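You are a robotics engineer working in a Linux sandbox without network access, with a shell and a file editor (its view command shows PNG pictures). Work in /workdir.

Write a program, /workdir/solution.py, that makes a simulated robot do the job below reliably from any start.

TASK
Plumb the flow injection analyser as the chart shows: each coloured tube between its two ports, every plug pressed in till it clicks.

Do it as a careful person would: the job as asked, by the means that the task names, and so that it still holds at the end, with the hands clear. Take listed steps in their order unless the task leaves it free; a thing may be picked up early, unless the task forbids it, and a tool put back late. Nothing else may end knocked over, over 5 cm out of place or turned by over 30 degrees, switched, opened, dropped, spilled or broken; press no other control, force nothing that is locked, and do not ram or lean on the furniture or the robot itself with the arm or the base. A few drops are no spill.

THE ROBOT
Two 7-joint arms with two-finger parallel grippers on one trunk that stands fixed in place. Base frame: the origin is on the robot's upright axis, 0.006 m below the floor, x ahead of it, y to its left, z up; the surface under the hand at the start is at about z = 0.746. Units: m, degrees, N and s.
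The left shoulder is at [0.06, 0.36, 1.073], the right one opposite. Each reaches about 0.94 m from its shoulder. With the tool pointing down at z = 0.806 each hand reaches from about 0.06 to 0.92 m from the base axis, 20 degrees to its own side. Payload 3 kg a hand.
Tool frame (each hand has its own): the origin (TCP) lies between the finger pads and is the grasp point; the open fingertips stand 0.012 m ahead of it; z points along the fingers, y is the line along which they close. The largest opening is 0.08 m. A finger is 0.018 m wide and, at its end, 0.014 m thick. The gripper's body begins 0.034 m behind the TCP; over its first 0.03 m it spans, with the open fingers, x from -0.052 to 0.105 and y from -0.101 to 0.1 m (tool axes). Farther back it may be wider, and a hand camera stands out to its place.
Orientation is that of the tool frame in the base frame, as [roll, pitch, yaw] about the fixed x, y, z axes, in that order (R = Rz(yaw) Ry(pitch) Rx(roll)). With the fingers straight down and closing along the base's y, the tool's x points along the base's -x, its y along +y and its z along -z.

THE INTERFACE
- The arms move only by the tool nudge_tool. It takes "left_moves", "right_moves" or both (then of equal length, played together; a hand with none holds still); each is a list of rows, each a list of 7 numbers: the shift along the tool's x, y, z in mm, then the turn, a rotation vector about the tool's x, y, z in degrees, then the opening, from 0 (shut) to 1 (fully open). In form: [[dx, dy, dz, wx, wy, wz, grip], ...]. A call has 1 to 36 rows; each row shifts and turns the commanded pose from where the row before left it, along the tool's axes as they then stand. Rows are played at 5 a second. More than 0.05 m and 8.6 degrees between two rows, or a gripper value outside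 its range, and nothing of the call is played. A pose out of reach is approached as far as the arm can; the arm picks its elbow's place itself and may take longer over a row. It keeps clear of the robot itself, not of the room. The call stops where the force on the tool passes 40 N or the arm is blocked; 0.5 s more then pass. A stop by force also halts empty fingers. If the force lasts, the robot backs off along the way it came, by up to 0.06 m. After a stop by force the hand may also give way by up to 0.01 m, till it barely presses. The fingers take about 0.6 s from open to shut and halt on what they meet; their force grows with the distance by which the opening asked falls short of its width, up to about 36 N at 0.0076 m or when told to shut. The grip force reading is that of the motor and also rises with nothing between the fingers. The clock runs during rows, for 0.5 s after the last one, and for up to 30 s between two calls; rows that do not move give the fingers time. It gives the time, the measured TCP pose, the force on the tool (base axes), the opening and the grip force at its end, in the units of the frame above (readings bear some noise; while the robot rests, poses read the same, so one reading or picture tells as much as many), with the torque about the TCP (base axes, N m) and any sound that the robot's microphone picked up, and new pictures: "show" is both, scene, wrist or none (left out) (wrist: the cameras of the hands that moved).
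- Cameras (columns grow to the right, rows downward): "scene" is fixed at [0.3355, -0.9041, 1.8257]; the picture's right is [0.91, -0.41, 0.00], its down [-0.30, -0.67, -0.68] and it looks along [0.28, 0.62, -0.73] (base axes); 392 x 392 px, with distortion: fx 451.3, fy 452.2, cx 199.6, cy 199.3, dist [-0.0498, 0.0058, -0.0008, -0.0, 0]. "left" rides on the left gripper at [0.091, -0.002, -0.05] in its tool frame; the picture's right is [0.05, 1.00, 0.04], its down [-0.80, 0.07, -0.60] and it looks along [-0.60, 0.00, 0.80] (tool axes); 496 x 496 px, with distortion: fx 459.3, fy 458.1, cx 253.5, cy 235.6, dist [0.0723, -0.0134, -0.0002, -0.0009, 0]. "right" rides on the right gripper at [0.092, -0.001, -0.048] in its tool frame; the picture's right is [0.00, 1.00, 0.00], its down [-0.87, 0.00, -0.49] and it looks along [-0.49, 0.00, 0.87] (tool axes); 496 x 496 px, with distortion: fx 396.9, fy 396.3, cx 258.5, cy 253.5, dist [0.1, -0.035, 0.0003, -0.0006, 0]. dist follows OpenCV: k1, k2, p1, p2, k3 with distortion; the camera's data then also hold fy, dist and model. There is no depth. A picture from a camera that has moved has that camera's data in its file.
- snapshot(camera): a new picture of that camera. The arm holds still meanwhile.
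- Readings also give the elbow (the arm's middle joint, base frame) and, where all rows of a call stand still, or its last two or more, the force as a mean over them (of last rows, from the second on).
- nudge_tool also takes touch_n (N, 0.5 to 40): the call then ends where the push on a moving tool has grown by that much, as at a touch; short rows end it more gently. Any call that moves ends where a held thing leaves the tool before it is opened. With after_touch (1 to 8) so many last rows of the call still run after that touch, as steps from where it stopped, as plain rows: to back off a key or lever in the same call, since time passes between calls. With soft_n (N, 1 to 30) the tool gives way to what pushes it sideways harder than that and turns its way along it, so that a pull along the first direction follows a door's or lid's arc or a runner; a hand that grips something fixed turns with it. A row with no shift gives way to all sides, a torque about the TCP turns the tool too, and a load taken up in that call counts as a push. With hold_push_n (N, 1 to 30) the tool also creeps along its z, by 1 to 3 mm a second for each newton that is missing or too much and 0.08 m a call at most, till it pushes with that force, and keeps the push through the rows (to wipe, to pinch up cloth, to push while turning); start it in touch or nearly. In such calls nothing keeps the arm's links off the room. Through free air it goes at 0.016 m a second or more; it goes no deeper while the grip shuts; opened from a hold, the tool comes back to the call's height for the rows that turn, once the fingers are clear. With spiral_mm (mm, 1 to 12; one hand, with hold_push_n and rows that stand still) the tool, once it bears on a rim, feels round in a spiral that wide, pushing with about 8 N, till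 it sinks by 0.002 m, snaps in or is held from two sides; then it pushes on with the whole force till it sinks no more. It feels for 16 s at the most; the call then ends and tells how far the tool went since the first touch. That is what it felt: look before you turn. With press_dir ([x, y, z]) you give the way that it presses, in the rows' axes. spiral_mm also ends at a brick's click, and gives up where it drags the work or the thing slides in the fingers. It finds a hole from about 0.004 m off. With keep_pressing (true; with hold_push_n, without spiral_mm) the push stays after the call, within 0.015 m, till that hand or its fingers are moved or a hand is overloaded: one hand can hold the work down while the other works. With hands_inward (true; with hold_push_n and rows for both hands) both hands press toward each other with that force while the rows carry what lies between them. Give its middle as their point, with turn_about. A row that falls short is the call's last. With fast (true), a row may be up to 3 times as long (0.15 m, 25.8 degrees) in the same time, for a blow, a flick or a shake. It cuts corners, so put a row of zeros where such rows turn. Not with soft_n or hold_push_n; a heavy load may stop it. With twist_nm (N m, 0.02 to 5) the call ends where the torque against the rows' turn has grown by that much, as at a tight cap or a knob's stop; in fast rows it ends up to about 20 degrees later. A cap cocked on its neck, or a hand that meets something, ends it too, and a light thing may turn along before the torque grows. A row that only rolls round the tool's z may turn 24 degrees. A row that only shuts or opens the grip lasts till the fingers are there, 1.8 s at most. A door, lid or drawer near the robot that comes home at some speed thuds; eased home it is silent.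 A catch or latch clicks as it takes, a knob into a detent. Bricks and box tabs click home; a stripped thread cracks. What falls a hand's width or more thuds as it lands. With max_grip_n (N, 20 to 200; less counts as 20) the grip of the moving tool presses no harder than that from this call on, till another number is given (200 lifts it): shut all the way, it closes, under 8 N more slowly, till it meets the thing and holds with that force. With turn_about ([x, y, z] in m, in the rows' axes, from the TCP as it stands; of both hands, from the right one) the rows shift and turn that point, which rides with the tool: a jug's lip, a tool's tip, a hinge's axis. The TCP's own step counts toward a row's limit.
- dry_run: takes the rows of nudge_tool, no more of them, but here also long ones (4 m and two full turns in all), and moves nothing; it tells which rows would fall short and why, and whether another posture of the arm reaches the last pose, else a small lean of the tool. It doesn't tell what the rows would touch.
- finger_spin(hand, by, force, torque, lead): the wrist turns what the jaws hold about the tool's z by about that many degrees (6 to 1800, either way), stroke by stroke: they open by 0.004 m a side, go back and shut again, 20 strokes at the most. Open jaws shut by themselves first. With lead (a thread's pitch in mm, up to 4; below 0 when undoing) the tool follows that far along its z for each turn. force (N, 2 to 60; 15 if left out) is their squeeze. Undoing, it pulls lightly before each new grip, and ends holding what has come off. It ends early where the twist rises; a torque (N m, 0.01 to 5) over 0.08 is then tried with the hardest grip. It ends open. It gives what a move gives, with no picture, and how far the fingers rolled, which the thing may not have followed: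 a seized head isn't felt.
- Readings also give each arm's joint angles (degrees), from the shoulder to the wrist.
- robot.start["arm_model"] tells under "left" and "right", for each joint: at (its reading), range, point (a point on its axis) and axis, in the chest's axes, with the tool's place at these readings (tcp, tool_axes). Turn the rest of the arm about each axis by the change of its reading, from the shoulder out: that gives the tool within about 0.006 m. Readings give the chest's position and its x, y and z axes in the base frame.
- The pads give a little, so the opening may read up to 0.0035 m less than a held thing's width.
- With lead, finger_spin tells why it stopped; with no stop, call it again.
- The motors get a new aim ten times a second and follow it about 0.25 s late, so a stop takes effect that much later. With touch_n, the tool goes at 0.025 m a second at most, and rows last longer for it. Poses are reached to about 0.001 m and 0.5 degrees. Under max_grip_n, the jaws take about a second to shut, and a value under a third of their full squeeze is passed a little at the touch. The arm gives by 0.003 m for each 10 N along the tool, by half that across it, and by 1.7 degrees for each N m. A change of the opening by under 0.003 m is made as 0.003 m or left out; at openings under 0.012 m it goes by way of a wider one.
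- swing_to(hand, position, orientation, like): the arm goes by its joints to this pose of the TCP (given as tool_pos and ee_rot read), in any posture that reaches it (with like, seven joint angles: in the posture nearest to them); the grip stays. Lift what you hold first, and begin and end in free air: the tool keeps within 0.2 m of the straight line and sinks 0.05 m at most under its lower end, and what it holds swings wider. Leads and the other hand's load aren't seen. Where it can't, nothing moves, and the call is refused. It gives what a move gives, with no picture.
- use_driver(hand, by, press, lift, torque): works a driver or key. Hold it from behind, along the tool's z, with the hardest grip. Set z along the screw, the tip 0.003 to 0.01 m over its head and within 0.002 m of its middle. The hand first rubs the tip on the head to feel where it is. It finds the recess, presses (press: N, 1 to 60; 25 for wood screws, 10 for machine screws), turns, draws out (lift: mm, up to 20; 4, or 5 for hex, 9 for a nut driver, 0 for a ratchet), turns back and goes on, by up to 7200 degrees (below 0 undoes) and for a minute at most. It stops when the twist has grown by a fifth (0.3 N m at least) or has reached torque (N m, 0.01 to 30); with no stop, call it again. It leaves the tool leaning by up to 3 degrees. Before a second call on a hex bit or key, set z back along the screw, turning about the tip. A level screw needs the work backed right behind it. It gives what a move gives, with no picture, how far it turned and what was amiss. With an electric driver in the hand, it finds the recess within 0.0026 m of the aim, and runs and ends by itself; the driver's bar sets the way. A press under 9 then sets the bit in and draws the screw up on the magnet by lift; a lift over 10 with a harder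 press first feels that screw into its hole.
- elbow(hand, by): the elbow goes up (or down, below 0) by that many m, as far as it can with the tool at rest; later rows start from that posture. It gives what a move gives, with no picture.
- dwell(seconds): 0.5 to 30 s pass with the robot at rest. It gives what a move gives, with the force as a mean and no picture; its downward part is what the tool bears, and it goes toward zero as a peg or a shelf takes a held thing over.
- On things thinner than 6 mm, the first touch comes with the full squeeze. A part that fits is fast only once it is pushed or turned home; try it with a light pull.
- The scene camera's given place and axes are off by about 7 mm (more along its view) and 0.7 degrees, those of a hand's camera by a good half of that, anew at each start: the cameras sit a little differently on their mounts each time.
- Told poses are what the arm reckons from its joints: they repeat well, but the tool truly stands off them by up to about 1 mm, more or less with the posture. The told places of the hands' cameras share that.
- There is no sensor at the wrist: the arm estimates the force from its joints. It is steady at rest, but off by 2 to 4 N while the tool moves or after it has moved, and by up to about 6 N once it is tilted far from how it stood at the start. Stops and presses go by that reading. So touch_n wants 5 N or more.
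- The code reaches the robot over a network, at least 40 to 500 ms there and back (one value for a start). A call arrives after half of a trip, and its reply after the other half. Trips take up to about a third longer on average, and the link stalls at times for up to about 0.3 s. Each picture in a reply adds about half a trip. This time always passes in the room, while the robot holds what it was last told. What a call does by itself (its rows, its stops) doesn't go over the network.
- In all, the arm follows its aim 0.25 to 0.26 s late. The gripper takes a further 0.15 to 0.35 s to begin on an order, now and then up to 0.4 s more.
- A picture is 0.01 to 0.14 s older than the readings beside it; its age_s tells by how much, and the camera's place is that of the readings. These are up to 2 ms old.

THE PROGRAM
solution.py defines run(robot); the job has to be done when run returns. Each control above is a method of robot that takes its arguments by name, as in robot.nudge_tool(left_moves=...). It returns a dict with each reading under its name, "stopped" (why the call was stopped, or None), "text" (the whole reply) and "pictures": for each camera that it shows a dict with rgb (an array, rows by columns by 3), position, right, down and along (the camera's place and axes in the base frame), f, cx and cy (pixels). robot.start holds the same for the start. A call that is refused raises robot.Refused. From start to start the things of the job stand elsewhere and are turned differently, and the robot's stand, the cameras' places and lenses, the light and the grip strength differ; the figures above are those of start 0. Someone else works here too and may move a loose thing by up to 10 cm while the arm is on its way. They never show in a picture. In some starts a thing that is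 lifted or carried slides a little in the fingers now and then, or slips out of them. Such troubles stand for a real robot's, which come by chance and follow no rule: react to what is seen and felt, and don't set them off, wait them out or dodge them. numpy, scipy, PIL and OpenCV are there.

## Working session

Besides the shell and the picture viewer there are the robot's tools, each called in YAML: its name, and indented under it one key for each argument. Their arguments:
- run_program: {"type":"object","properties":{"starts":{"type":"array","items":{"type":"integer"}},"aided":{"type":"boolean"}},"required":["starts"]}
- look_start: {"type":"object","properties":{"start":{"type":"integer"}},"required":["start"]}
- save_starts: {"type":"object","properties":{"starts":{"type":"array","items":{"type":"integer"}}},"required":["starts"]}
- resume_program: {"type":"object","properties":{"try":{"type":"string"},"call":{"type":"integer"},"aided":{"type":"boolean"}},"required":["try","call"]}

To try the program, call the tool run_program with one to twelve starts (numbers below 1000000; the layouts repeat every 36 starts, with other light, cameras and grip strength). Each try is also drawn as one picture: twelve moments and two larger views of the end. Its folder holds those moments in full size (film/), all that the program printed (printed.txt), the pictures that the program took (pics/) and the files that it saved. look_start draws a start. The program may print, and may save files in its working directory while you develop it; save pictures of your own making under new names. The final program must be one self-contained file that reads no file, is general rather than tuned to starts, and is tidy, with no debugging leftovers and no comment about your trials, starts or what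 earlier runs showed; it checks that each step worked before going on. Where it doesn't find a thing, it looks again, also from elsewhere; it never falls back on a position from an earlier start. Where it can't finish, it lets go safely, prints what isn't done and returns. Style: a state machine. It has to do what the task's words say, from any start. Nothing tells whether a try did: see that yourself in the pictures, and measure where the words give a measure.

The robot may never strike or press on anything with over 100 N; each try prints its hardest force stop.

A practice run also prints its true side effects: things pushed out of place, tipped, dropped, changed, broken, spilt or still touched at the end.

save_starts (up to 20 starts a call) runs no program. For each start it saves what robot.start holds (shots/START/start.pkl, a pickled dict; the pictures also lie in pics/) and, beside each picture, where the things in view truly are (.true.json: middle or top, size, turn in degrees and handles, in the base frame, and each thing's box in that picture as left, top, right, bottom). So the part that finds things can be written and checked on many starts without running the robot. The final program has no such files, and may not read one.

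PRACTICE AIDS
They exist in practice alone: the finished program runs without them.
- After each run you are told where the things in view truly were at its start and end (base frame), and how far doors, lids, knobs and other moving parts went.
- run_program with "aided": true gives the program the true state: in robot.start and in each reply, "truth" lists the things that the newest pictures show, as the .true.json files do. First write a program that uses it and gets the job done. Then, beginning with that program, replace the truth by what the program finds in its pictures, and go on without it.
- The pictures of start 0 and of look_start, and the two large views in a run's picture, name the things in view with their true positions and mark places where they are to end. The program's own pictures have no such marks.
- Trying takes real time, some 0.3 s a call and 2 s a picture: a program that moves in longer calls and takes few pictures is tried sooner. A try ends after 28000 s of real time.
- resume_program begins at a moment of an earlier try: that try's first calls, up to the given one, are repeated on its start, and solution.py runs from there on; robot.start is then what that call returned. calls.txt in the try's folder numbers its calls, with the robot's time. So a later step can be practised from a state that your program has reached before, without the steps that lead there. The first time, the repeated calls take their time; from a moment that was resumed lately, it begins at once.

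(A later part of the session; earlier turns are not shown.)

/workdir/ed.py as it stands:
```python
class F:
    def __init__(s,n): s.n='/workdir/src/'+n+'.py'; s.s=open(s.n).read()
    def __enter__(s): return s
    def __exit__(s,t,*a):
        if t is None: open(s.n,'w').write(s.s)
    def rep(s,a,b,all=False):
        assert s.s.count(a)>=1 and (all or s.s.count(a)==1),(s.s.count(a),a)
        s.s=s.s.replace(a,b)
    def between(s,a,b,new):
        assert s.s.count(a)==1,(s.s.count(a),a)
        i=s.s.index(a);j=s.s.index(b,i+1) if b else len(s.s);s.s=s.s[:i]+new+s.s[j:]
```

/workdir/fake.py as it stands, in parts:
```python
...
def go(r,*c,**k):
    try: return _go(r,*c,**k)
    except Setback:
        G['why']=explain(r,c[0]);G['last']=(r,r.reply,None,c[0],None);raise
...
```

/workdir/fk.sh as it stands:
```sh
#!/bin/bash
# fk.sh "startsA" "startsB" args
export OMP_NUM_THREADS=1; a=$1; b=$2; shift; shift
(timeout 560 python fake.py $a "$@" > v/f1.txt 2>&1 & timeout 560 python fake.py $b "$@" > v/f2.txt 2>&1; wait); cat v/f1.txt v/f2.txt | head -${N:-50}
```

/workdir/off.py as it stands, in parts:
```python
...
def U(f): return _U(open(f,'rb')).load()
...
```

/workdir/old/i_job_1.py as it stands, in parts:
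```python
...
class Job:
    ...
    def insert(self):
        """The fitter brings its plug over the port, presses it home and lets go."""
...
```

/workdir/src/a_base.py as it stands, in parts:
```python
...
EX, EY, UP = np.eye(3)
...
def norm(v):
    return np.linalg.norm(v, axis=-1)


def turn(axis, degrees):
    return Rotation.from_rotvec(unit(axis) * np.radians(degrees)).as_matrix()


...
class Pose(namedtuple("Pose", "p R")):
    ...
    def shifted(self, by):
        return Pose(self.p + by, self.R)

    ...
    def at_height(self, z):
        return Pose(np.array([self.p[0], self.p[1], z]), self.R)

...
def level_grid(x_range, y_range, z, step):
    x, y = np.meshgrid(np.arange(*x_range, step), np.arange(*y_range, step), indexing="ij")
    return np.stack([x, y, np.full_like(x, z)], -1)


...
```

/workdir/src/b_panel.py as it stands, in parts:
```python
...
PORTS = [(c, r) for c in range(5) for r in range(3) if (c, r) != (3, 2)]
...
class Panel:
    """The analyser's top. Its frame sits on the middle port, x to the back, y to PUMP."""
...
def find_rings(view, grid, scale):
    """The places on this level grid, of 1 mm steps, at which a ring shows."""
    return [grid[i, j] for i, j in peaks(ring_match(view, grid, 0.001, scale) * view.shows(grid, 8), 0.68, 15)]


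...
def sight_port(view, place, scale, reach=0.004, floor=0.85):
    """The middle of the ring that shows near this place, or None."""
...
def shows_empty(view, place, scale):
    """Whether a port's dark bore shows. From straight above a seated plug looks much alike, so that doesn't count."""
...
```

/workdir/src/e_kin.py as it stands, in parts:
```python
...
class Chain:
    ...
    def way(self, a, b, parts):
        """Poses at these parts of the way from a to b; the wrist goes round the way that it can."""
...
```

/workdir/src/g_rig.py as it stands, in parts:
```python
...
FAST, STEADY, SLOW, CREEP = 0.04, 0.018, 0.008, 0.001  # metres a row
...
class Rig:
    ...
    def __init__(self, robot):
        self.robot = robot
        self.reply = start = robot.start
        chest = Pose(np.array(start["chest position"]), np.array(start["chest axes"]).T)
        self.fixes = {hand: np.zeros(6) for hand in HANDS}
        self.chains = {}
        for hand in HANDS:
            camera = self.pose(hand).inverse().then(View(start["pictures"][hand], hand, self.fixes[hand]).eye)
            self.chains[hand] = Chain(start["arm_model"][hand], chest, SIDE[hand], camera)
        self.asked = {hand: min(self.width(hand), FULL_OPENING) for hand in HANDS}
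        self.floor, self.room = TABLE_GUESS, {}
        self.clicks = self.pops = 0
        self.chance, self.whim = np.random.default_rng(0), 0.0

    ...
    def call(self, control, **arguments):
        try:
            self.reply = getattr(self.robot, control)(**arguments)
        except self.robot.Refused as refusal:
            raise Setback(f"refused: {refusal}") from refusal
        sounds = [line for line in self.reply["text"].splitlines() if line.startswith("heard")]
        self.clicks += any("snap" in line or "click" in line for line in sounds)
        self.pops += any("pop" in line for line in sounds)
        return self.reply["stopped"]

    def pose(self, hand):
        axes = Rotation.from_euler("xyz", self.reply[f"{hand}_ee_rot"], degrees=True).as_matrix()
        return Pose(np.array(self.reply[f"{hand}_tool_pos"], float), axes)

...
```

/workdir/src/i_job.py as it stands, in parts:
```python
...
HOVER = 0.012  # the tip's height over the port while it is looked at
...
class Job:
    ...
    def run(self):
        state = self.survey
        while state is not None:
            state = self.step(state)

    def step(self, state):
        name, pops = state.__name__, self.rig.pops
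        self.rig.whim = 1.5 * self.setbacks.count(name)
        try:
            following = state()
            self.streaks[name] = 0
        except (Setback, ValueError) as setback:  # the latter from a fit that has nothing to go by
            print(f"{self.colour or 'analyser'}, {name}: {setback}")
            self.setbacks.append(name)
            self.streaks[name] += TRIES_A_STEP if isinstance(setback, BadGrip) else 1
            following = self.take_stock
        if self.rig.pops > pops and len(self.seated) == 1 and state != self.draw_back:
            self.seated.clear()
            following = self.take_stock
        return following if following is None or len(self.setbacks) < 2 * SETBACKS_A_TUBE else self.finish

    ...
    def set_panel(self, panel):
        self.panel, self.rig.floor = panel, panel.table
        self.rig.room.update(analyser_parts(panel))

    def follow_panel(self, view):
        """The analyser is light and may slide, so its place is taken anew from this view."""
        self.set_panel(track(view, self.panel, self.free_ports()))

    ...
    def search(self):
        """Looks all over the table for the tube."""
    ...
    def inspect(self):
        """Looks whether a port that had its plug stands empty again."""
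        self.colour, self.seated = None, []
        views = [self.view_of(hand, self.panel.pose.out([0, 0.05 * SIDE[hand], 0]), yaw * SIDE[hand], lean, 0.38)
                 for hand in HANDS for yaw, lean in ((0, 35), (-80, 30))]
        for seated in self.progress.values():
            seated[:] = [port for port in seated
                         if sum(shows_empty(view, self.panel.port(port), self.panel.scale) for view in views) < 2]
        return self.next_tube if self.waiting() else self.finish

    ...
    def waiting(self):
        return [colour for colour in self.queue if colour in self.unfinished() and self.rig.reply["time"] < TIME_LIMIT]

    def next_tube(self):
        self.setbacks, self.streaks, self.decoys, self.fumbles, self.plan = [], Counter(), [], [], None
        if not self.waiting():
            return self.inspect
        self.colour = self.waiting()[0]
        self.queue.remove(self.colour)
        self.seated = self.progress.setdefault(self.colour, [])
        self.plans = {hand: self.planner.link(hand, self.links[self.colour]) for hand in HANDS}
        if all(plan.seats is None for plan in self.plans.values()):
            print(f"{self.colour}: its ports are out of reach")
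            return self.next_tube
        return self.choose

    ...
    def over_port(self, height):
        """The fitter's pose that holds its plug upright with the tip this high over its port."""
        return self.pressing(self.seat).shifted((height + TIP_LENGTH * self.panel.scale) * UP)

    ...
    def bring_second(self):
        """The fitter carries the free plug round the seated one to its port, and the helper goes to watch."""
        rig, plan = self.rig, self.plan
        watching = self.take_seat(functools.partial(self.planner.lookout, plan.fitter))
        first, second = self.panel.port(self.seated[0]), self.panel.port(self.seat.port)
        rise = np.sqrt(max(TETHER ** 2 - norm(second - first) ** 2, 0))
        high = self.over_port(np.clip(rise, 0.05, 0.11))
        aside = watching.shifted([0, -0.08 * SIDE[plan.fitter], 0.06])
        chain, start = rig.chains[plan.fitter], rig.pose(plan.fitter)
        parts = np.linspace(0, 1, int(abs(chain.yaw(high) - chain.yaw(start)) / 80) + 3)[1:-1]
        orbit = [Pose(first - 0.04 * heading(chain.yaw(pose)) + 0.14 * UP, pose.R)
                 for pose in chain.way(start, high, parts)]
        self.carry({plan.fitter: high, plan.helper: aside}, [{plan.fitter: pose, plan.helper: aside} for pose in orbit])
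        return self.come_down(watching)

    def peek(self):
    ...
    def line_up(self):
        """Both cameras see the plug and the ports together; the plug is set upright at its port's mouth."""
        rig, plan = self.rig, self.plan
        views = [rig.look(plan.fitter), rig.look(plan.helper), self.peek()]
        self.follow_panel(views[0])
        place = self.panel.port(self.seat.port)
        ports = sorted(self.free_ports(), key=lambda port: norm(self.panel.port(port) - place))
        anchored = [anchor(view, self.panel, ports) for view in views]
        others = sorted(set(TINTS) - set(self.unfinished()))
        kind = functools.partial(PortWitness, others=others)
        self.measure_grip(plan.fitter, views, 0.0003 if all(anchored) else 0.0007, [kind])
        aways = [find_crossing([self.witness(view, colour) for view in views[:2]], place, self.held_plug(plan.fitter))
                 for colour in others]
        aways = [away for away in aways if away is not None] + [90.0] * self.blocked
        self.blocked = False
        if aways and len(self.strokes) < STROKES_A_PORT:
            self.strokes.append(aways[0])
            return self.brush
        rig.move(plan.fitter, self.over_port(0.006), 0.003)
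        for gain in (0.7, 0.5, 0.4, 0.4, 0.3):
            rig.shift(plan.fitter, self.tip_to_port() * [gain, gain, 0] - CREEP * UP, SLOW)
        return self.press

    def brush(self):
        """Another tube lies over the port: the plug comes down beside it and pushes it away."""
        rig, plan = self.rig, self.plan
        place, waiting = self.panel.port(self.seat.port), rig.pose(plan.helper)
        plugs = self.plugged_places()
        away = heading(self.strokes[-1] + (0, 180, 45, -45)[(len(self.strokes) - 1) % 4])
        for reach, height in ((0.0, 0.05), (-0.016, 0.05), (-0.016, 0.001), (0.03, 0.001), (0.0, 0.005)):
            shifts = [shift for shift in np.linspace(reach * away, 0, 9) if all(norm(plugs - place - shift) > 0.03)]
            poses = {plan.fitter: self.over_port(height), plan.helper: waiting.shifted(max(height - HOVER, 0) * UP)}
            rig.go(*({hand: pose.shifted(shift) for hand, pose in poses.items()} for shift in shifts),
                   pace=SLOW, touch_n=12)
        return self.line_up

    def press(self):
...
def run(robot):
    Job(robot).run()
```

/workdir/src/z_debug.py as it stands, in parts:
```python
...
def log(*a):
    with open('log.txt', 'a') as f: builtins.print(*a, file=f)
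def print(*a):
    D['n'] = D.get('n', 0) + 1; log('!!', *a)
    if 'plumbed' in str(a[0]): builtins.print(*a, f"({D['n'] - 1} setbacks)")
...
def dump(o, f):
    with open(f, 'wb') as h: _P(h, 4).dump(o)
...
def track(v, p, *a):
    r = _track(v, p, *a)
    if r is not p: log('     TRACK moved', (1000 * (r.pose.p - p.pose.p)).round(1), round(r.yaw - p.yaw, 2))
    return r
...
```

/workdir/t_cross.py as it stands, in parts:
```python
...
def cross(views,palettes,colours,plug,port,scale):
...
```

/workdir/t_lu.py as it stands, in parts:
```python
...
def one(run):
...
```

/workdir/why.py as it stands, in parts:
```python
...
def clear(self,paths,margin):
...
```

```bash
cd /workdir && cat lg.py t_v.py off.py build.py; grep -v '^\[' runs/035_start47*/printed.txt | tail -60 | cut -c1-220
```

```text
# lg.py run from to [q]: compact log
import sys,re
r=sys.argv[1].replace('s','_start');a,b=int(sys.argv[2]),int(sys.argv[3]);n=0;out=[]
for l in open(f'runs/{r}/log.txt'):
    m=re.match(r'#(\d+)',l)
    if m: n=int(m[1])
    if not a<=n<=b: continue
    l=re.sub(r'\s+',' ',re.sub(r"'stops so far[^']*',? ?",'',l).replace('[]','').strip()).replace('[ ','[').replace(' ]',']').replace(', ',',')
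    if l.startswith('=='): out.append(re.sub(r' after call.*holds| plan.*|\'','',l))
    elif m: out.append(re.sub(r' t=\S+ \S+|nudge_tool ','',l)[:150])
    elif l[:2] in('l ','r '):
        l=re.sub(r'(\.\d{3})\d',r'\1',l.split(' F')[0]).replace('[0.','[.').replace(' 0.',' .').replace('-0.','-.').replace('yaw ','y').replace('tilt ','t')+' F'+l.split(' F')[1]
        out[-1]+=' | '+(re.sub(r' g \S+','',l) if 'q' in sys.argv else l.split(' g ')[0]).replace(' w 0.',' w.')
    elif l.startswith('off') and 'o' not in sys.argv: pass
    else: out[-1]+=' '+re.sub(r' at \[[^]]*\]' if 'a' not in sys.argv else '$^','',l)[:170]
for l in out:
    if 'swing_to' not in l or 's' in sys.argv or '!!' in l: print(l)
from off import *
r='runs/'+sys.argv[1].replace('s','_start')
save(tile([label(U(f'{r}/v{int(n):04d}.pkl').rgb.copy(),str(n)) for n in sys.argv[2:]],3))
import glob,pickle,time,re,os,sys
MODS=sorted(f for f in glob.glob('/workdir/src/[a-y]_*.py'))
for _f in MODS: exec(compile(open(_f).read(),_f,'exec'))
from PIL import Image
np.set_printoptions(precision=4,suppress=True,linewidth=200)
S7=[0,1,2,3,5,6,7,9,15,16,20,22]
def L(f): return pickle.load(open(f,'rb'))
def load7(s):
    pv,fx,tz=L(f'v/cal{s}.pkl')
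    fs=sorted(glob.glob(f'runs/007_start{s}/*.pkl'))
    V=[View(L(f),h,fx[h]) for f in fs for h in [f.split('_')[-1][:-4]] if h in fx]
    return V,Panel(pv),tz
def save(im,f='v/a.png'): Image.fromarray(np.clip(im,0,255).astype(np.uint8)).save(f)
def rect(v,pose,xr,yr,res,grid=0.02):
    g=pose.out(level_grid(xr,yr,0,res)); im=np.ascontiguousarray(v.sample(g)*v.shows(g)[...,None]).astype(np.uint8)
    if grid:
        ov=im.copy()
        for t in np.arange(np.ceil(yr[0]/grid)*grid,yr[1],grid):
            u=int(round((t-yr[0])/res)); cv2.line(ov,(u,0),(u,9999),(0,255,255),1); cv2.putText(im,f'{t*1000:.0f}',(u,10),0,0.35,(255,0,0))
        for t in np.arange(np.ceil(xr[0]/grid)*grid,xr[1],grid):
            u=int(round((t-xr[0])/res)); cv2.line(ov,(0,u),(9999,u),(0,255,255),1); cv2.putText(im,f'{t*1000:.0f}',(0,u),0,0.35,(255,0,0))
        im=cv2.addWeighted(im,.8,ov,.2,0)
    return im
def tile(ims,cols):
    ims=[np.dstack([i]*3) if i.ndim==2 else i for i in ims]
    ims=ims+[ims[0]*0]*(-len(ims)%cols)
    return np.vstack([np.hstack(ims[i:i+cols]) for i in range(0,len(ims),cols)])
def tool_of(st,h): return Pose(np.array(st[h+'_tool_pos']),Rotation.from_euler('xyz',st[h+'_ee_rot'],degrees=True).as_matrix())

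def draw(w,plug,size=360,half=None,others=(),dots=True):
    v=w.view; c=v.project(plug.p+plug.R[:,2]*.004); half=half or max(12,0.026*v.focal[0]/norm(plug.p-v.eye.p))
    k=size/2/half; M=np.array([[k,0,size/2-k*c[0]],[0,k,size/2-k*c[1]]])
    im=cv2.warpAffine(v.rgb,M,(size,size),flags=cv2.INTER_CUBIC)
    if not dots: return im
    for q,col in [(o,(255,255,0)) for o in others]+[(plug,None)]:
        P=w.outline(q.p[None],q.R[None,:,2])[0][0]; wt=w.weights(q.p,q.R[:,2])
        for u,x in zip(v.project(P)*k+M[:,2],wt): cv2.circle(im,tuple(np.clip(u,-999,999).round().astype(int).tolist()),1 if col else 2,col or ((0,255,0) if x else (255,0,255)),-1)
    return im
def label(im,t):
    for i,l in enumerate(t.split('\n')):
        cv2.putText(im,l,(3,12+13*i),0,0.42,(0,0,0),3);cv2.putText(im,l,(3,12+13*i),0,0.42,(255,255,255),1)
    return im
class _U(pickle.Unpickler):
    def persistent_load(self,n): return None if n=='_robot' else globals()[n]
def U(f): return _U(open(f,'rb')).load()
def state_of(run): return U(sorted(glob.glob(run+'/s[0-9]*.pkl'))[-1])[0]
def witnesses(run,rec,st):
    ws=[]
    for n,eye in rec['views']:
        v=U(f'{run}/v{n:04d}.pkl'); v.eye=eye; ws.append((AirWitness if rec['kind'] in('hang','swung') else Witness)(v,st['palettes'][v.hand],rec['colour'],st['panel'].scale))
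    return ws
def moves(run):
    f=open(run+'/moves.pkl','rb');out=[]
    while True:
        try: out.append(_U(f).load())
        except EOFError: return out
if os.environ.get('ONE'):
    def relocate(ws,g):
        r=fit_plug(ws[:1],g,SWUNG,4);return r._replace(plug=sharpen(ws[:1],r.plug,0))
# usage: build.py [final] [resume RUN CALL] [extra.py ...]
import sys,glob,base64,zlib
a=sys.argv[1:]
s=''.join(open(f).read() for f in sorted(glob.glob('src/[a-y]_*.py')))
if 'final' not in a:
    s+=open('src/z_debug.py').read()
    if 'resume' in a:
        i=a.index('resume');n=int(a[i+2])
        s+=f"RESUME = ({n}, {base64.b64encode(zlib.compress(open(f'{a[i+1]}/s{n:04d}.pkl','rb').read()))!r})\n"
    for f in a:
        if f.endswith('.py'): s+=open(f).read()
        elif '=' in f: s+=f+'\n'
compile(s,'solution.py','exec'); open('solution.py','w').write(s); print(len(s.splitlines()),'lines')
not plumbed: orange, green, purple, black (72 setbacks)
```

```bash
cd /workdir && grep -n '!!\|TRACK\|pop' runs/035_start47/log.txt | cut -c1-200 | head -40; cat > t_rf0.py <<'E'
from off import *
r='runs/035_start47'
last=None
for f in sorted(glob.glob(r+'/v0*.pkl')):
    v=U(f)
    for t in v.truth or []:
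        if 'anal' in t['name'] or 'panel' in t['name']:
            k=str({a:b for a,b in t.items() if a not in('box',)})
            if k!=last: print(v.n,k[:200]); last=k
E
python t_rf0.py | head -40
```

```text
319:     TRACK moved [-1.2 -2.2  0. ] -0.3
495:     TRACK moved [1.  1.9 0. ] 0.25
1448:!! green, brush: stopped in row 6 (right hand): the force on the tool changed by as much as was asked; the commanded pose now lies on the row's line, as far along as the tool got
1456:#539 t=899.0 [1332s] nudge_tool 7  ['heard: pop']
1463:     TRACK moved [-7.  15.2  0. ] 0.0
1472:!! green, catch: stopped in row 7 (right hand): the held thing left the tool; the commanded pose is now the measured one
1507:!! green, pick: the tube isn't where it seemed to lie
1543:!! green, search: the tube doesn't show anywhere
1601:!! green, pick: stopped in row 6 (right hand): the force on the tool changed by as much as was asked; the commanded pose now lies on the row's line, as far along as the tool got
1628:!! green, pick: the tube has been moved
1665:#638 t=1104.7 [1555s] nudge_tool 2  ['heard: pop']
1673:#641 t=1111.7 [1574s] nudge_tool 6  ['heard: pop']
1681:!! green, hand_over: the plug doesn't show in the fingers
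1694:!! green, hand_over: the plug doesn't show in the fingers
1707:!! green, hand_over: the plug doesn't show in the fingers
1737:!! green, pick: the tube isn't where it seemed to lie
1779:#685 t=1204.0 [1700s] nudge_tool 3  ['heard: pop']
1907:     TRACK moved [-7.6 -2.8  0. ] 0.0
1927:     TRACK moved [-15.5   1.8   0. ] 0.0
1965:!! green, draw_back: the plug doesn't go in
2077:!! green, draw_back: the plug doesn't go in
2372:!! orange, draw_back: the plug doesn't go in
2482:!! orange, draw_back: the plug doesn't go in
2592:!! orange, draw_back: the plug doesn't go in
2702:!! orange, draw_back: the plug doesn't go in
2812:!! orange, draw_back: the plug doesn't go in
2922:!! orange, draw_back: the plug doesn't go in
3032:!! orange, draw_back: the plug doesn't go in
3142:!! orange, draw_back: the plug doesn't go in
3252:!! orange, draw_back: the plug doesn't go in
3362:!! orange, draw_back: the plug doesn't go in
3474:!! orange, draw_back: the plug doesn't go in
3586:!! orange, draw_back: the plug doesn't go in
3867:     TRACK moved [  3.2 -14.8   0. ] 0.0
3972:!! purple, draw_back: the plug doesn't go in
4109:!! purple, draw_back: the plug doesn't go in
4246:!! purple, draw_back: the plug doesn't go in
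4380:!! purple, draw_back: the plug doesn't go in
4514:!! purple, draw_back: the plug doesn't go in
4651:!! purple, draw_back: the plug doesn't go in
9 {'name': 'flow injection analyser', 'centre': [0.677, -0.094, 0.788], 'size': [0.333, 0.213, 0.076], 'yaw': -58.0, 'tilt': 0, 'foot_top_z': [0.75, 0.825]}
719 {'name': 'flow injection analyser', 'centre': [0.65, -0.167, 0.788], 'size': [0.333, 0.213, 0.076], 'yaw': -26.0, 'tilt': 0, 'foot_top_z': [0.75, 0.825]}
824 {'name': 'flow injection analyser', 'centre': [0.649, -0.167, 0.788], 'size': [0.333, 0.213, 0.076], 'yaw': -26.0, 'tilt': 0, 'foot_top_z': [0.75, 0.825]}
```

```bash
cd /workdir && cat src/h_plan.py && python lg.py 035s47 525 545
```

```text
# ---------------------------------------------------------------- the room

BACK_OF_TABLE, BOTTLE_HEIGHT = 0.85, 0.21


def analyser_parts(panel):
    parts = {
        "housing": [(-0.085, -0.18, -0.046), (0.085, 0.18, -0.004)],
        "bar": [(0.085, -0.18, -0.046), (0.145, 0.18, 0.009)],
        "modules": [(0.095, -0.17, 0.0), (0.14, 0.165, 0.036)],
        "pump": [(0.096, 0.12, 0.0), (0.137, 0.161, 0.044)],
    }
    return {name: Body.block(panel.pose, *panel.scale * np.array(box)) for name, box in parts.items()}


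def find_standing(view, table, known):
    """A wall in front of the unknown things, such as bottles, that this view shows at the back of the table."""
    grid = level_grid((BACK_OF_TABLE, 1.12), (-0.8, 0.8), table, 0.004)
    broad = np.log(cv2.medianBlur(view.sample(grid).astype(np.uint8), 13) + np.float32(12))
    edges = ndimage.morphological_gradient(broad, (4, 4, 1)).max(-1) > 0.22
    unseen = ~view.shows(grid)
    for body in (*view.bodies, *known):
        unseen |= body.hides(view.eye.p, grid.reshape(-1, 3)).reshape(unseen.shape)
    edges &= ~ndimage.maximum_filter(unseen, 9)
    patches = ndimage.label(edges)[0]
    edges &= np.bincount(patches.ravel())[patches] > 45
    strips = zip(np.array_split(grid, 80, axis=1), np.array_split(edges, 80, axis=1))
    boxes = [(strip[there].min(0) - [0.012, 0.012, 0], strip[there].max(0) + [0.08, 0.012, BOTTLE_HEIGHT])
             for strip, there in strips if there.any()]
    return Body(Pose(np.zeros(3), np.eye(3)), boxes, edges=boxes)


# ---------------------------------------------------------------- grips and plans

# A grip is the tool's pose in the plug's frame. Its slant tips the tool toward its camera.
Hold = namedtuple("Hold", "kind grip hang")
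Seat = namedtuple("Seat", "port yaw slant")
Plan = namedtuple("Plan", "cost fitter helper seats")

SPREAD_APART = 12.0  # the helper's slant over the fitter's, which keeps the two hands apart
RUN_UP = 0.13  # how far behind an offered plug the fitter begins
TUBE_LENGTH = 0.215  # how far a plug hangs under the hand that holds the other
TETHER = 0.15  # how far apart a tube's plugs may be carried


def rear_grip(slant):
    """From behind, in line with the plug."""
    back = 0.0045 + 0.006 * abs(np.sin(np.radians(slant)))
    return Pose(-back * UP, turn(EY, -slant)).backed(0.0055)


def cross_grip(along, slant, depth=0.006):
    """Across the plug, this far toward its tip, with the camera on the tip's side."""
    return Pose(along * UP, turn(EY, -90 - slant)).backed(depth)


def front_grip(slant, scale):
    return cross_grip(BODY_HALF * scale + 0.002 + 0.003 * np.sin(np.radians(slant)), slant, 0.005)


def slant_of(grip):
    """The slant of a grip across the plug."""
    return float(np.degrees(np.arctan2(-grip.R[2, 2], grip.R[2, 0])))


def outlet(hold):
    """The side, in the tool's axes, on which the tube leaves the fingers."""
    return EX if hold.grip.R[2, 0] < -0.5 else -EX


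def levelled(plug):
    return Pose(plug.p, frame(plug.R[:, 2] * [1, 1, 0], UP))


class Planner:
    """Chooses the hands' poses for the steps in which they work together."""

    def __init__(self, rig, panel, plugged):
        self.rig, self.panel, self.plugged = rig, panel, plugged
        ahead = np.clip(panel.pose.p[0] - 0.18, 0.45, 0.53)
        self.clearing = np.array([ahead, 0.0, panel.table + 0.38])  # free air in front of the analyser

    def seated(self, port, yaw):
        """The pose of a plug that is home in this port."""
        return Pose(self.panel.port(port) + UP * BODY_HALF * self.panel.scale, fingers_down(yaw))

    def seat(self, fitter, port, facing, coming=None):
        """The best way to stand over a port, with the tube leaving the hand toward `facing`.

        A turn from the yaw `coming` twists the tube, so it costs too.
        """
        options = []
        for off in range(-90, 91, 15):
            yaw = self.rig.chains[fitter].yaw(self.seated(port, facing + off))
            cost = (off / 45) ** 2 + (0.0 if coming is None else abs(yaw - coming) / 150)
            options += [(cost + abs(slant) / 6, Seat(port, yaw, slant)) for slant in (0, 8, -8, 14, -14, 20, -20)]
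        return self.rig.cheapest(options, lambda seat: self.rig.strain(
            {fitter: self.seated(port, seat.yaw).then(rear_grip(seat.slant))}))

    def blindness(self, fitter, pressing, watching):
        """The cost of a helper's camera that misses the port, or is in line with the fitter's or a seated plug."""
        chains = self.rig.chains
        own, other = pressing.then(chains[fitter].camera), watching.then(chains[OTHER[fitter]].camera)
        port = pressing.p - 0.02 * UP
        in_line = np.cos(np.radians(bearing(own.p - port) - bearing(other.p - port))) ** 6
        seen = other.into([port, port + 0.04 * UP])
        hidden = cdist(np.linspace(port, other.p, 50), self.plugged + 0.03 * UP).min(initial=1.0) < 0.015
        return 1.5 * in_line + hidden + 10 * max(0.0, np.abs(seen[:, :2] / seen[:, 2:]).max() - 0.42)

    def meeting(self, fitter, helper_grip, slant, port=None, pressing=None):
        """The best (plug, helper) poses for a handover: in the clearing, or beside the tube's first port.

        With `pressing`, the helper also waits and watches there while the fitter stands at that pose.
        """
        helper, side = OTHER[fitter], SIDE[fitter]
        options = []
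        for off, tilt, roll in itertools.product((0, -20, 20, -40), (58, 48, 68), (20, 0, 35)):
            yaw = side * (90 + off)
            place = self.clearing if port is None else self.panel.port(port) - 0.1 * heading(yaw) + 0.125 * UP
            plug = Pose(place, fingers_down(yaw, -tilt - slant))
            waiting = plug.turned(UP, -side * roll).then(helper_grip)
            cost = abs(off) / 40 + abs(tilt - 58) / 20 + abs(roll - 20) / 40
            options.append((cost + (self.blindness(fitter, pressing, waiting) if pressing else 0.0), (plug, waiting)))

        def strain(option):
            plug, waiting = option
            taking = plug.then(rear_grip(slant))
            cost = self.rig.strain({fitter: taking, helper: waiting}, fingers=False)
            if cost < np.inf:
                cost += 0.3 * self.rig.strain({fitter: taking.backed(RUN_UP)})
            if pressing and cost < np.inf:
                cost += max(self.rig.strain({fitter: pressing.shifted(UP * lift), helper: waiting})
                            for lift in (0.01, 0.07, 0.13))
            return cost

        return self.rig.cheapest(options, strain)

    def lookout(self, fitter, pressing):
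        """The best pose from which the free helper watches the fitter press."""
        rig, helper = self.rig, OTHER[fitter]
        options = []
        for off, lean, distance in itertools.product(range(-60, 21, 20), (76, 66, 56), (0.21, 0.25, 0.3, 0.36)):
            pose = rig.aimed(helper, pressing.p + 0.04 * UP, SIDE[fitter] * (90 + off), lean, distance)
            cost = abs(off + 20) / 80 + (76 - lean) / 15 + 15 * (distance - 0.21)
            options.append((cost + self.blindness(fitter, pressing, pose), pose))
        return rig.cheapest(options, lambda pose: max(
            rig.strain({fitter: pressing.shifted([0, -0.012 * SIDE[fitter], lift]), helper: pose})
            for lift in (0.02, 0.11)))

    def link(self, fitter, ports):
        """The best plan for this hand to fit a tube between these ports."""
        best, side = Plan(np.inf, fitter, OTHER[fitter], None), SIDE[fitter]
        for one, two in (ports, ports[::-1]):
            places = np.array([self.panel.port(one), self.panel.port(two)])
            if norm(places[:, :2] - self.rig.chains[fitter].points[0, :2]).max() > 0.86:
                continue
            cost_one, first = self.seat(fitter, one, -75 * side)
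            cost_two, second = self.seat(fitter, two, bearing(places[0] - places[1]), 90 * side)
            if cost_one + cost_two < best.cost:
                grip = front_grip(max(second.slant, 0) + SPREAD_APART, self.panel.scale)
                pressing = self.seated(one, first.yaw).then(rear_grip(first.slant))
                cost = cost_one + cost_two + self.meeting(fitter, grip, second.slant, one, pressing)[0]
                best = min(best, best._replace(cost=cost, seats=(first, second)), key=lambda plan: plan.cost)
        return best


#525 6 {'touch_n': 12} | l [.620 .088 .937] y-110 t42.9 F[0.2,1.2,1.5] w.0305 | r [.579 -.046 .822] y12 t6.6 F[-0.9,-3.0,0.2] w.012
#526 4 {'touch_n': 12} | l [.621 .057 .938] y-110 t42.9 F[0.6,1.5,0.5] w.0305 | r [.580 -.076 .826] y12 t7.0 F[-0.8,-1.2,-0.7] w.012
== green line_up {right: (rear,[-0.8,0.7,-10.1],-97)}
#527 look right
#528 look left
#529 4 to port [-0.3 -0.01 -4.91] room 20.5 | l [.644 .048 .954] y-120 t43.0 F[0.9,0.8,1.5] w.0305
#530 look left
#531 4 to port [-0.34 -0.05 -4.81] room 20.4 | l [.621 .057 .938] y-110 t42.8 F[-0.5,0.4,0.7] w.0305 anchor False [0. 0. 0.] anchor False [0. 0. 0.] anchor True [-0.21 -5.95 0.] fit47 locate v[527,528,530] 0.68 [0.82 0.45 0.81] d=[-0.1 1. -0.6] lean=[5.7 1.] tilt 6.0 TRUE err [-0.2 1.4 0.6] tilt 6
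== green brush {right: (rear,[0.3,-0.2,-9.5],-91)}
#532 6 {'touch_n': 12} | l [.621 .057 .976] y-110 t42.8 F[0.2,1.1,0.1] w.0305 | r [.579 -.077 .871] y12 t1.2 F[-0.5,-1.5,-0.5] w.012
#533 2 {'touch_n': 12} | l [.635 .065 .976] y-110 t42.7 F[0.2,1.1,1.9] w.0305 | r [.593 -.070 .871] y12 t.8 F[-1.4,-2.1,0.9] w.012
#534 7 {'touch_n': 12} | l [.635 .064 .938] y-110 t42.8 F[0.8,-0.1,1.3] w.0305 | r [.593 -.070 .822] y12 t1.3 F[-1.2,-2.1,0.4] w.012
#535 6 {'touch_n': 12} ["stopped in row 6 (right hand): the force on the tool changed by as much as was asked; the commanded pose now lies on the row' | l [.602 .047 .938] y-110 t42.8 F[-1.0,0.3,0.5] w.0305 | r [.563 -.084 .824] y13 t.7 F[1.6,0.4,1.4] w.012 !! green,brush: stopped in row 6 (right hand): the force on the tool changed by as much as was asked; the commanded pose now lies on the row's line,as far along as the to
== green take_stock {right: (rear,[0.3,-0.2,-9.5],-91)}
#536 dwell 0 {'seconds': 1.0}
#537 1 | l [.602 .047 .939] y-110 t42.8 F[-0.8,0.2,0.4] w.0305
#538 8 | l [.620 .099 .997] y-110 t42.8 F[0.8,0.2,-0.4] w.0305
== green bring_second {right: (rear,[0.3,-0.2,-9.5],-91)}
#539 7 ['heard: pop'] | l [.635 .183 1.009] y-110 t42.6 F[-1.0,-1.0,0.2] w.0305 | r [.653 -.088 .932] y5 t1.3 F[-0.5,-2.0,0.5] w.012
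#540 5 | l [.635 .183 1.009] y-110 t42.6 F[-0.7,-1.3,0.4] w.0305 | r [.578 -.077 .918] y-2 t1.0 F[-0.2,-1.5,1.0] w.012
#541 look right TRACK moved [-7. 15.2 0.] 0.0
== green take_stock {right: (rear,[0.3,-0.2,-9.5],-91)}
#542 dwell 0 {'seconds': 1.0}
#543 1 | l [.635 .183 1.009] y-110 t42.6 F[-0.8,-1.3,0.4] w.0305
== green catch {right: (rear,[0.3,-0.2,-9.5],-91)}
#544 7 ['heard: thud','stopped in row 7 (right hand): the held thing left the tool; the commanded pose is now the measured one'] | l [.635 .183 1.039] y-110 t42.6 F[-0.6,-0.7,0.0] w.0405 | r [.579 -.076 1.040] y-3 t.9 F[-1.2,-1.4,0.5] w.0 !! green,catch: stopped in row 7 (right hand): the held thing left the tool; the commanded pose is now the measured one
== green take_stock {right: (rear,[0.3,-0.2,-9.5],-91)}
#545 dwell 0 {'seconds': 1.0}
```

```bash
cd /workdir && cp -r src old/src_035 && cat > /tmp/e.py <<'E'
from ed import F
with F('i_job') as f:
    f.rep('''        name, pops = state.__name__, self.rig.pops
''','''        name = state.__name__
''')
    f.rep('''        if self.rig.pops > pops and len(self.seated) == 1 and state != self.draw_back:
            self.seated.clear()
            following = self.take_stock
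''','')
    f.rep('''        """Looks whether a port that had its plug stands empty again."""
        self.colour, self.seated = None, []
''','''        """Looks whether a port that had its plug stands empty again; its tube is then the next one."""
        self.colour, self.seated, self.rig.popped = None, [], False
''')
    f.rep('''        for seated in self.progress.values():
            seated[:] = [port for port in seated
                         if sum(shows_empty(view, self.panel.port(port), self.panel.scale) for view in views) < 2]
''','''        self.follow_panel(views[0])
        for colour, seated in self.progress.items():
            for port in list(seated):
                if sum(shows_empty(view, self.panel.port(port), self.panel.scale) for view in views) >= 2:
                    seated.remove(port)
                    self.queue.insert(0, colour)
''')
    f.rep('''        if not self.waiting():
            return self.inspect
''','''        if self.rig.popped or not self.waiting():
            return self.inspect
''')
    f.rep('''                 for pose in chain.way(start, high, parts)]
''','''                 for pose in chain.way(start, high, parts)]
        if norm(start.p - second) < 0.08:
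            orbit = [start.at_height(high.p[2])]
''')
    f.rep('''        for reach, height in ((0.0, 0.05), (-0.016, 0.05), (-0.016, 0.001), (0.03, 0.001), (0.0, 0.005)):
            shifts = [shift for shift in np.linspace(reach * away, 0, 9) if all(norm(plugs - place - shift) > 0.03)]
            poses = {plan.fitter: self.over_port(height), plan.helper: waiting.shifted(max(height - HOVER, 0) * UP)}
            rig.go(*({hand: pose.shifted(shift) for hand, pose in poses.items()} for shift in shifts),
                   pace=SLOW, touch_n=12)
        return self.line_up
''','''
        def stroke(reach, height):
            shifts = [shift for shift in np.linspace(reach * away, 0, 9) if all(norm(plugs - place - shift) > 0.03)]
            poses = {plan.fitter: self.over_port(height), plan.helper: waiting.shifted(max(height - HOVER, 0) * UP)}
            rig.go(*({hand: pose.shifted(shift) for hand, pose in poses.items()} for shift in shifts),
                   pace=SLOW, touch_n=12)

        with contextlib.suppress(Setback):
            for leg in ((0.0, 0.05), (-0.016, 0.05), (-0.016, 0.001), (0.03, 0.001)):
                stroke(*leg)
        stroke(0.0, 0.005)
        return self.line_up
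''')
with F('g_rig') as f:
    f.rep("self.clicks = self.pops = 0","self.clicks, self.popped = 0, False")
    f.rep('self.pops += any("pop" in line for line in sounds)','self.popped |= any("pop" in line for line in sounds)')
E
PYTHONPATH=. python /tmp/e.py; grep -n "pops" src/*.py fake.py; grep -h "heard" runs/03[45]*/log.txt | grep -o "heard[^']*" | sort | uniq -c; cat t_lu.py | head -30
```

```text
      5 heard: pop
    218 heard: snap
      2 heard: thud
      1 heard: thud, thud
# line_up refits, the guess taken from a refitted hand_over (black) or as recorded
exec(open('off.py').read())
from multiprocessing import Pool
if os.environ.get('X'): exec(os.environ['X'])
e=lambda g,p:np.r_[1000*g.backed(-.02).into(p.backed(-.02).p),np.degrees(p.R[:,2]@g.R[:,:2])]
def one(run):
    out=[];grip=None
    F=U(run+'/fits.pkl');S=sorted(int(f[-8:-4]) for f in glob.glob(run+'/s[0-9]*.pkl'))
    for i,x in enumerate(F):
        if x['kind']!='locate' or x['state']=='pick' or (x['colour']=='black')!=(os.environ.get('C','black')=='black'): continue
        n=x['views'][0][0];st=U(f"{run}/s{max(s for s in S if s<n):04d}.pkl")[0];name=run[5:].replace('_start','s')+f':{i}'
        if x['state']=='hand_over':
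            if x['colour']!='black': continue
            ws=witnesses(run,x,st);r=locate(ws,x['guess'] if len(ws)==1 else r.plug,IN_FINGERS,x['slack'])
            if len(ws)==2:
                t=tool_of(U(f"{run}/s{min(s for s in S if s>=n):04d}.pkl")[0]['rig'].reply,ws[0].view.hand);q=t.inverse().then(r.plug)
                grip=Pose(q.p*[1,0,1],frame(q.R[:,2]*[1,0,1],EX))
            continue
        ws=witnesses(run,x,st);g=x['guess'] if grip is None else tool_of(ws[0].view.state,ws[0].view.hand).then(grip)
        if os.environ.get('OFF'): g=g.backed(.008).turned(EY,float(os.environ['OFF'])*(-1)**i).backed(-.008)
        r0=fit_plug(ws,g,IN_FINGERS[0]);r1=locate(ws,g,IN_FINGERS,x['slack'])
        out.append((name,e(g,x['fit'].plug),e(g,r0.plug),e(g,r1.plug),r1))
    return out
rows=sum(Pool(2).map(one,sorted(r for a in sys.argv[1:] for r in glob.glob('runs/'+a.replace('s','_start')))),[])
f=lambda a:'['+' '.join('%4.1f'%v for v in a)+']'
for n,o,a,b,r in rows:
    if os.environ.get('A') or abs(b-o)[3]>2.5 or norm((b-o)[:2])>.6 or (abs(b[3])>4 and not os.environ.get('OFF')): print(n.ljust(10),'rec',f(o),'rough',f(a),'new',f(b),round(r.score,2),r.scores.round(2))
print(len(rows),'new-rec 50/90',np.percentile([abs(b-o) for n,o,a,b,r in rows],[50,90],axis=0).round(2).tolist(),'new-guess',np.percentile([abs(b) for n,o,a,b,r in rows],[50,90],axis=0).round(2).tolist())
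```

```bash
cd /workdir && cat > /tmp/e.py <<'E'
from ed import F
with F('b_panel') as f: pass
E
grep -n "def track" src/*.py; cat > t_trk.py <<'E'
exec(open('off.py').read())
from multiprocessing import Pool
def track2(view, panel, ports):
    grid = panel.pose.out(level_grid((-0.17, 0.17), (-0.26, 0.26), 0.0, 0.001))
    rings = [sight_port(view, ring, panel.scale) for ring in find_rings(view, grid, panel.scale)]
    rings = np.reshape([ring for ring in rings if ring is not None], (-1, 3))
    places = np.array([panel.port(port) for port in ports])

    def matches(guess):
        return np.nonzero(cdist(rings, guess) < 0.009)

    guesses = [places] + [ring + (places - place) @ turn(UP, angle).T
                          for ring, place, angle in itertools.product(rings, places, range(-18, 19, 6))]
    best = max(guesses, key=lambda guess: len(matches(guess)[0]) - min(norm(guess - places).mean() / 0.02, 1.5))
    seen, known = matches(best)
    now, was = rings[seen], places[known]
    if norm(now - was).max(initial=0.0) < 0.0015:
        return panel,len(rings),len(seen)
    a, b = was - was.mean(0), now - now.mean(0)
    turned = np.degrees(np.arctan2(np.cross(a, b)[:, 2].sum(), np.sum(a * b) + 0.02 ** 2))
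    middle = now.mean(0) + turn(UP, turned) @ (panel.pose.p - was.mean(0))
    return Panel([*middle, panel.yaw + turned, *panel.pitch]),len(rings),len(seen)
def one(run):
    out=[];rng=np.random.default_rng(1)
    V=sorted(int(f[-8:-4]) for f in glob.glob(run+'/v[0-9]*.pkl'))
    for f in sorted(glob.glob(run+'/s[0-9]*.pkl')):
        st,name=U(f);n=int(f[-8:-4])
        if name not in('line_up','bring_first','bring_second','inspect'): continue
        if '035_start47' in run and n>540: break
        k=min(x for x in V if x>n);v=U(f'{run}/v{k:04d}.pkl');p=st['panel']
        ports=PORTS if name=='inspect' else [q for q in PORTS if not any(q in s for s in st['progress'].values())]
        a=track(v,p,ports);b,nr,ns=track2(v,p,ports)
        err=lambda x,y:max(norm(x.port(q)-y.port(q)) for q in ports)*1000
        ang=rng.uniform(-12,12);sh=rng.normal(size=2)*0.008
        q=Panel([*(p.pose.p+[*sh,0]),p.yaw+ang,*p.pitch])
        out.append((run[5:],k,name,len(ports),nr,ns,round(err(a,p),1),round(err(a,b),1),round(ang),round(err(track(v,q,ports),a),1),round(err(track2(v,q,ports)[0],a),1)))
    return out
rows=sum(Pool(2).map(one,sorted(glob.glob('runs/034_*')+glob.glob('runs/035_*'))),[])
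pickle.dump(rows,open('/tmp/trk.pkl','wb'))
for r in rows:
    if r[7]>0.3 or r[2]=='inspect': print(r)
for nm in('line_up','bring_first','bring_second'):
    R=[r for r in rows if r[2]==nm];print(nm,len(R),'old ok',np.mean([r[9]<3 for r in R]),'new ok',np.mean([r[10]<3 for r in R]),'old>40',np.mean([r[9]>40 for r in R]),'new>40',np.mean([r[10]>40 for r in R]))
E
time timeout 560 python t_trk.py
```

```text
src/b_panel.py:95:def track(view, panel, ports):
src/z_debug.py:66:def track(v, p, *a):
('034_start22', 969, 'inspect', 14, 0, 0, np.float64(0.0), np.float64(0.0), -8, np.float64(21.6), np.float64(21.6))
('034_start44', 912, 'inspect', 14, 0, 0, np.float64(0.0), np.float64(0.0), 3, np.float64(15.8), np.float64(15.8))
('034_start47', 989, 'inspect', 14, 0, 0, np.float64(0.0), np.float64(0.0), 3, np.float64(18.7), np.float64(18.7))
('034_start490', 928, 'inspect', 14, 0, 0, np.float64(0.0), np.float64(0.0), -10, np.float64(33.4), np.float64(33.4))
('034_start60', 924, 'inspect', 14, 0, 0, np.float64(0.0), np.float64(0.0), -10, np.float64(34.4), np.float64(34.4))
('034_start67', 929, 'inspect', 14, 0, 0, np.float64(0.0), np.float64(0.0), -10, np.float64(34.2), np.float64(34.2))
('035_start166', 911, 'inspect', 14, 0, 0, np.float64(0.0), np.float64(0.0), -10, np.float64(33.4), np.float64(33.4))
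('035_start191', 966, 'inspect', 14, 0, 0, np.float64(0.0), np.float64(0.0), -8, np.float64(20.4), np.float64(20.4))
('035_start212', 915, 'inspect', 14, 0, 0, np.float64(0.0), np.float64(0.0), -10, np.float64(32.7), np.float64(32.7))
('035_start33', 1168, 'inspect', 14, 0, 0, np.float64(0.0), np.float64(0.0), 3, np.float64(18.3), np.float64(18.3))
('035_start52', 1021, 'inspect', 14, 0, 0, np.float64(0.0), np.float64(0.0), -10, np.float64(33.0), np.float64(33.0))
('035_start64', 909, 'inspect', 14, 0, 0, np.float64(0.0), np.float64(0.0), -3, np.float64(12.4), np.float64(12.4))
('035_start75', 921, 'inspect', 14, 0, 0, np.float64(0.0), np.float64(0.0), -3, np.float64(12.2), np.float64(12.2))
('035_start83', 1016, 'inspect', 14, 0, 0, np.float64(0.0), np.float64(0.0), 4, np.float64(17.7), np.float64(17.7))
('035_start88', 979, 'inspect', 14, 0, 0, np.float64(0.0), np.float64(0.0), -10, np.float64(33.1), np.float64(33.1))
line_up 244 old ok 0.4098360655737705 new ok 0.5081967213114754 old>40 0.036885245901639344 new>40 0.00819672131147541
bring_first 113 old ok 0.6902654867256637 new ok 0.8938053097345132 old>40 0.05309734513274336 new>40 0.0
bring_second 115 old ok 0.6347826086956522 new ok 0.8956521739130435 old>40 0.034782608695652174 new>40 0.008695652173913044
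real	0m46.434s
user	1m6.738s
sys	0m20.854s
```

```bash
cd /workdir && cat > /tmp/e.py <<'E'
from ed import F
with F('b_panel') as f:
    f.rep('''    places = np.reshape([panel.port(port) for port in ports], (-1, 3))

    def matches(shift):
        return np.nonzero(cdist(rings, places + shift) < 0.009)

    shifts = [np.zeros(3), *(rings[:, None] - places).reshape(-1, 3)]
    seen, known = matches(max(shifts, key=lambda shift: len(matches(shift)[0]) - min(norm(shift) / 0.02, 1.5)))
''','''    places = np.array([panel.port(port) for port in ports])

    def matches(guess):
        return np.nonzero(cdist(rings, guess) < 0.009)

    guesses = [places] + [ring + (places - place) @ turn(UP, angle).T
                          for ring, place, angle in itertools.product(rings, places, range(-18, 19, 6))]
    best = max(guesses, key=lambda guess: len(matches(guess)[0]) - min(norm(guess - places).mean() / 0.02, 1.5))
    seen, known = matches(best)
''')
    f.rep("np.degrees(np.cross(a, b)[:, 2].sum() / (np.sum(a * a) + 0.02 ** 2))","np.degrees(np.arctan2(np.cross(a, b)[:, 2].sum(), np.sum(a * b) + 0.02 ** 2))")
    f.rep("judged by these free ports; the same one","judged by these ports; the same one")
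with F('i_job') as f:
    f.rep('''        self.follow_panel(views[0])
        for colour, seated''','''        self.set_panel(track(views[0], self.panel, PORTS))
        for colour, seated''')
E
PYTHONPATH=. python /tmp/e.py; cat fs.sh; time ./fs.sh "0" "3" 2>&1 | tail -20; python build.py
```

```text
./fk.sh "$@" > /dev/null; for f in v/f1.txt v/f2.txt; do python - $f <<'P'
import sys,re
s=None
for l in open(sys.argv[1]):
    if 'sim' in l: s=l.split()[0]; d=re.findall(r"'dev': (\d+)",l); (int(d[0])>15 or 'badswing' in l) and print(l.strip())
    elif 'Error' in l or 'File' in l: print(l.rstrip())
    else:
        for m in re.finditer(r'(\S+ +\S+ +\S+ +)?![^!]*!',l):
            if 'has turned' not in m.group(0): print(s,l.split()[0],m.group(0)[:140])
P
done | head -${N:-40}
2312 lines
real	0m20.990s
user	0m36.644s
sys	0m0.161s
```

```bash
cd /workdir && sed -n '536,545p' runs/035_start47/calls.txt | cut -c1-150; cat > x7.py <<'E'
def EXPERIMENT(job):
    job.rig.popped = True
    return job.bring_second
E
python build.py resume runs/035_start47 538 x7.py
```

```text
536 893.0 s dwell
537 894.0 s nudge_tool
538 896.4 s nudge_tool
539 899.0 s nudge_tool
540 900.8 s nudge_tool
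541 901.1 s snapshot
542 903.0 s dwell
543 904.0 s nudge_tool
544 906.1 s nudge_tool
545 907.9 s dwell
2316 lines
```

resume_program:
  try: "035_start47"
  call: 540
  aided: true

```text
start 47: the program ran to its end; ended at 6368 s after 3008 calls; force stops 4, the hardest at 98 N; side effects: none; picture: runs/036_start47/film.png
truly, at the start (base frame, m): blue tube middle [0.683, -0.412, 0.752]; blue luer plug middle [0.747, -0.381, 0.756], turned -84.0 degrees; blue luer plug middle [0.752, -0.429, 0.756], turned -84.0 degrees; yellow tube middle [0.503, -0.307, 0.752]; yellow luer plug middle [0.572, -0.288, 0.756], turned -94.0 degrees; yellow luer plug middle [0.568, -0.336, 0.756], turned -94.0 degrees; red tube middle [0.743, 0.096, 0.752]; red luer plug middle [0.803, 0.134, 0.756], turned -77.0 degrees; red luer plug middle [0.814, 0.088, 0.756], turned -77.0 degrees; green tube middle [0.546, 0.173, 0.752]; green luer plug middle [0.615, 0.191, 0.756], turned -95.0 degrees; green luer plug middle [0.611, 0.143, 0.756], turned -95.0 degrees; orange tube middle [0.66, -0.494, 0.752]; orange luer plug middle [0.727, -0.469, 0.756], turned -89.0 degrees; orange luer plug middle [0.728, -0.517, 0.756], turned -89.0 degrees; purple tube middle [0.815, 0.141, 0.752]
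truly, at the end (base frame, m): blue tube middle [0.637, -0.068, 0.819]; blue luer plug middle [0.655, -0.093, 0.803], turned 64.0 degrees; blue luer plug middle [0.608, -0.048, 0.801], turned -144.0 degrees; yellow tube middle [0.568, -0.138, 0.801]; yellow luer plug middle [0.576, -0.082, 0.801], turned 57.0 degrees; yellow luer plug middle [0.531, -0.161, 0.768], turned 147.0 degrees; red tube middle [0.584, -0.171, 0.803]; red luer plug middle [0.604, -0.245, 0.759], turned -69.0 degrees; red luer plug middle [0.545, -0.116, 0.801], turned 145.0 degrees; orange tube middle [0.582, 0.489, 0.76]; purple tube middle [0.816, 0.138, 0.753]; purple luer plug middle [0.861, 0.194, 0.756], turned -58.0 degrees; purple luer plug middle [0.885, 0.153, 0.756], turned -58.0 degrees; black tube middle [0.493, 0.252, 0.752]; black luer plug middle [0.56, 0.227, 0.756], turned -92.0 degrees
not plumbed: red, orange, yellow, green, blue, purple, black (133 setbacks)
```

```bash
cd /workdir; python - <<'E'
import re
n=0;out=[]
for l in open('runs/036_start47/log.txt'):
    m=re.match(r'#(\d+)',l)
    if m: n=int(m[1])
    if l.startswith('=='): 
        p=l.split(); 
        if p[2] not in('take_stock',): out.append(f"{p[1][:3]}:{p[2]}@{n}")
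    elif l.startswith('!!'): out.append('\n  !'+l[3:90].strip()+'\n')
    elif 'TRACK' in l: out.append(l.strip())
    elif 'heard' in l: out.append('<'+re.search(r"heard: ([^']*)",l)[1]+f'@{n}>')
    if n>1250: break
print(' '.join(out))
E
```

```text
gre:bring_second@0 TRACK moved [-5.6 16.7  0. ] 0.0 gre:bring_second@541 gre:line_up@546 gre:press@557 gre:draw_back@560 
  !green, draw_back: the plug doesn't go in
 gre:bring_second@564 gre:line_up@568 gre:press@579 gre:draw_back@582 gre:line_up@584 gre:press@595 gre:draw_back@598 
  !green, draw_back: the plug doesn't go in
 gre:bring_second@602 gre:line_up@607 gre:press@618 gre:draw_back@622 gre:line_up@624 gre:press@635 gre:draw_back@638 
  !green, draw_back: the plug doesn't go in
 gre:bring_second@642 gre:line_up@647 gre:press@658 gre:draw_back@662 gre:line_up@664 gre:press@675 gre:draw_back@679 
  !green, draw_back: the plug doesn't go in
 gre:bring_second@683 gre:line_up@688 gre:press@699 gre:draw_back@702 gre:line_up@704 gre:press@715 gre:draw_back@718 
  !green, draw_back: the plug doesn't go in
 gre:bring_second@722 gre:line_up@726 gre:press@737 gre:draw_back@740 gre:line_up@742 gre:press@753 gre:draw_back@756 
  !green, draw_back: the plug doesn't go in
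 gre:bring_second@760 gre:line_up@764 gre:press@775 gre:draw_back@778 gre:line_up@780 gre:press@791 gre:draw_back@794 
  !green, draw_back: the plug doesn't go in
 gre:bring_second@798 gre:line_up@803 gre:press@814 gre:draw_back@818 gre:line_up@820 gre:press@831 gre:draw_back@833 
  !green, draw_back: the plug doesn't go in
 gre:bring_second@837 gre:line_up@842 gre:press@853 gre:draw_back@855 gre:line_up@857 gre:press@868 gre:draw_back@870 
  !green, draw_back: the plug doesn't go in
 gre:bring_second@874 gre:line_up@879 gre:press@890 gre:draw_back@894 gre:line_up@896 gre:press@907 gre:draw_back@910 
  !green, draw_back: the plug doesn't go in
 gre:bring_second@914 gre:line_up@918 gre:press@929 gre:draw_back@933 gre:line_up@935 gre:press@946 gre:draw_back@949 
  !green, draw_back: the plug doesn't go in
 gre:put_down@953 gre:next_tube@956 gre:inspect@956 TRACK moved [ 126.  -164.6    0. ] 15.88 Non:next_tube@971 gre:search@971 gre:pick@974 
  !green, pick: the tube has been moved
 gre:pick@985 
  !green, pick: the tube has been moved
 gre:pick@997 
  !green, pick: the tube isn't where it seemed to lie
 gre:search@1004 gre:pick@1007 
  !green, pick: the tube has been moved
 gre:pick@1016 
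  !green, pick: the tube has been moved
 gre:pick@1026 
  !green, pick: the tube has been moved
 gre:pick@1040 
  !green, pick: the tube isn't where it seemed to lie
 gre:search@1049 gre:pick@1053 
  !green, pick: the tube has been moved
 gre:pick@1063 
  !green, pick: the tube has been moved
 gre:pick@1073 
  !green, pick: the tube has been moved
 gre:pick@1084 
  !green, pick: stopped in row 7 (right hand): the force on the tool passed its limit at 9
 gre:pick@1093 
  !green, pick: the tube has been moved
 gre:next_tube@1103 red:pick@1103 
  !red, pick: the tube isn't where it seemed to lie
 red:search@1109 
  !red, search: the tube doesn't show anywhere
 red:search@1127 
  !red, search: the tube doesn't show anywhere
 red:search@1145 
  !red, search: the tube doesn't show anywhere
 red:search@1162 
  !red, search: the tube doesn't show anywhere
 red:search@1181 
  !red, search: the tube doesn't show anywhere
 red:search@1199 
  !red, search: the tube doesn't show anywhere
 red:search@1217 
  !red, search: the tube doesn't show anywhere
 red:search@1234 
  !red, search: the tube doesn't show anywhere
```

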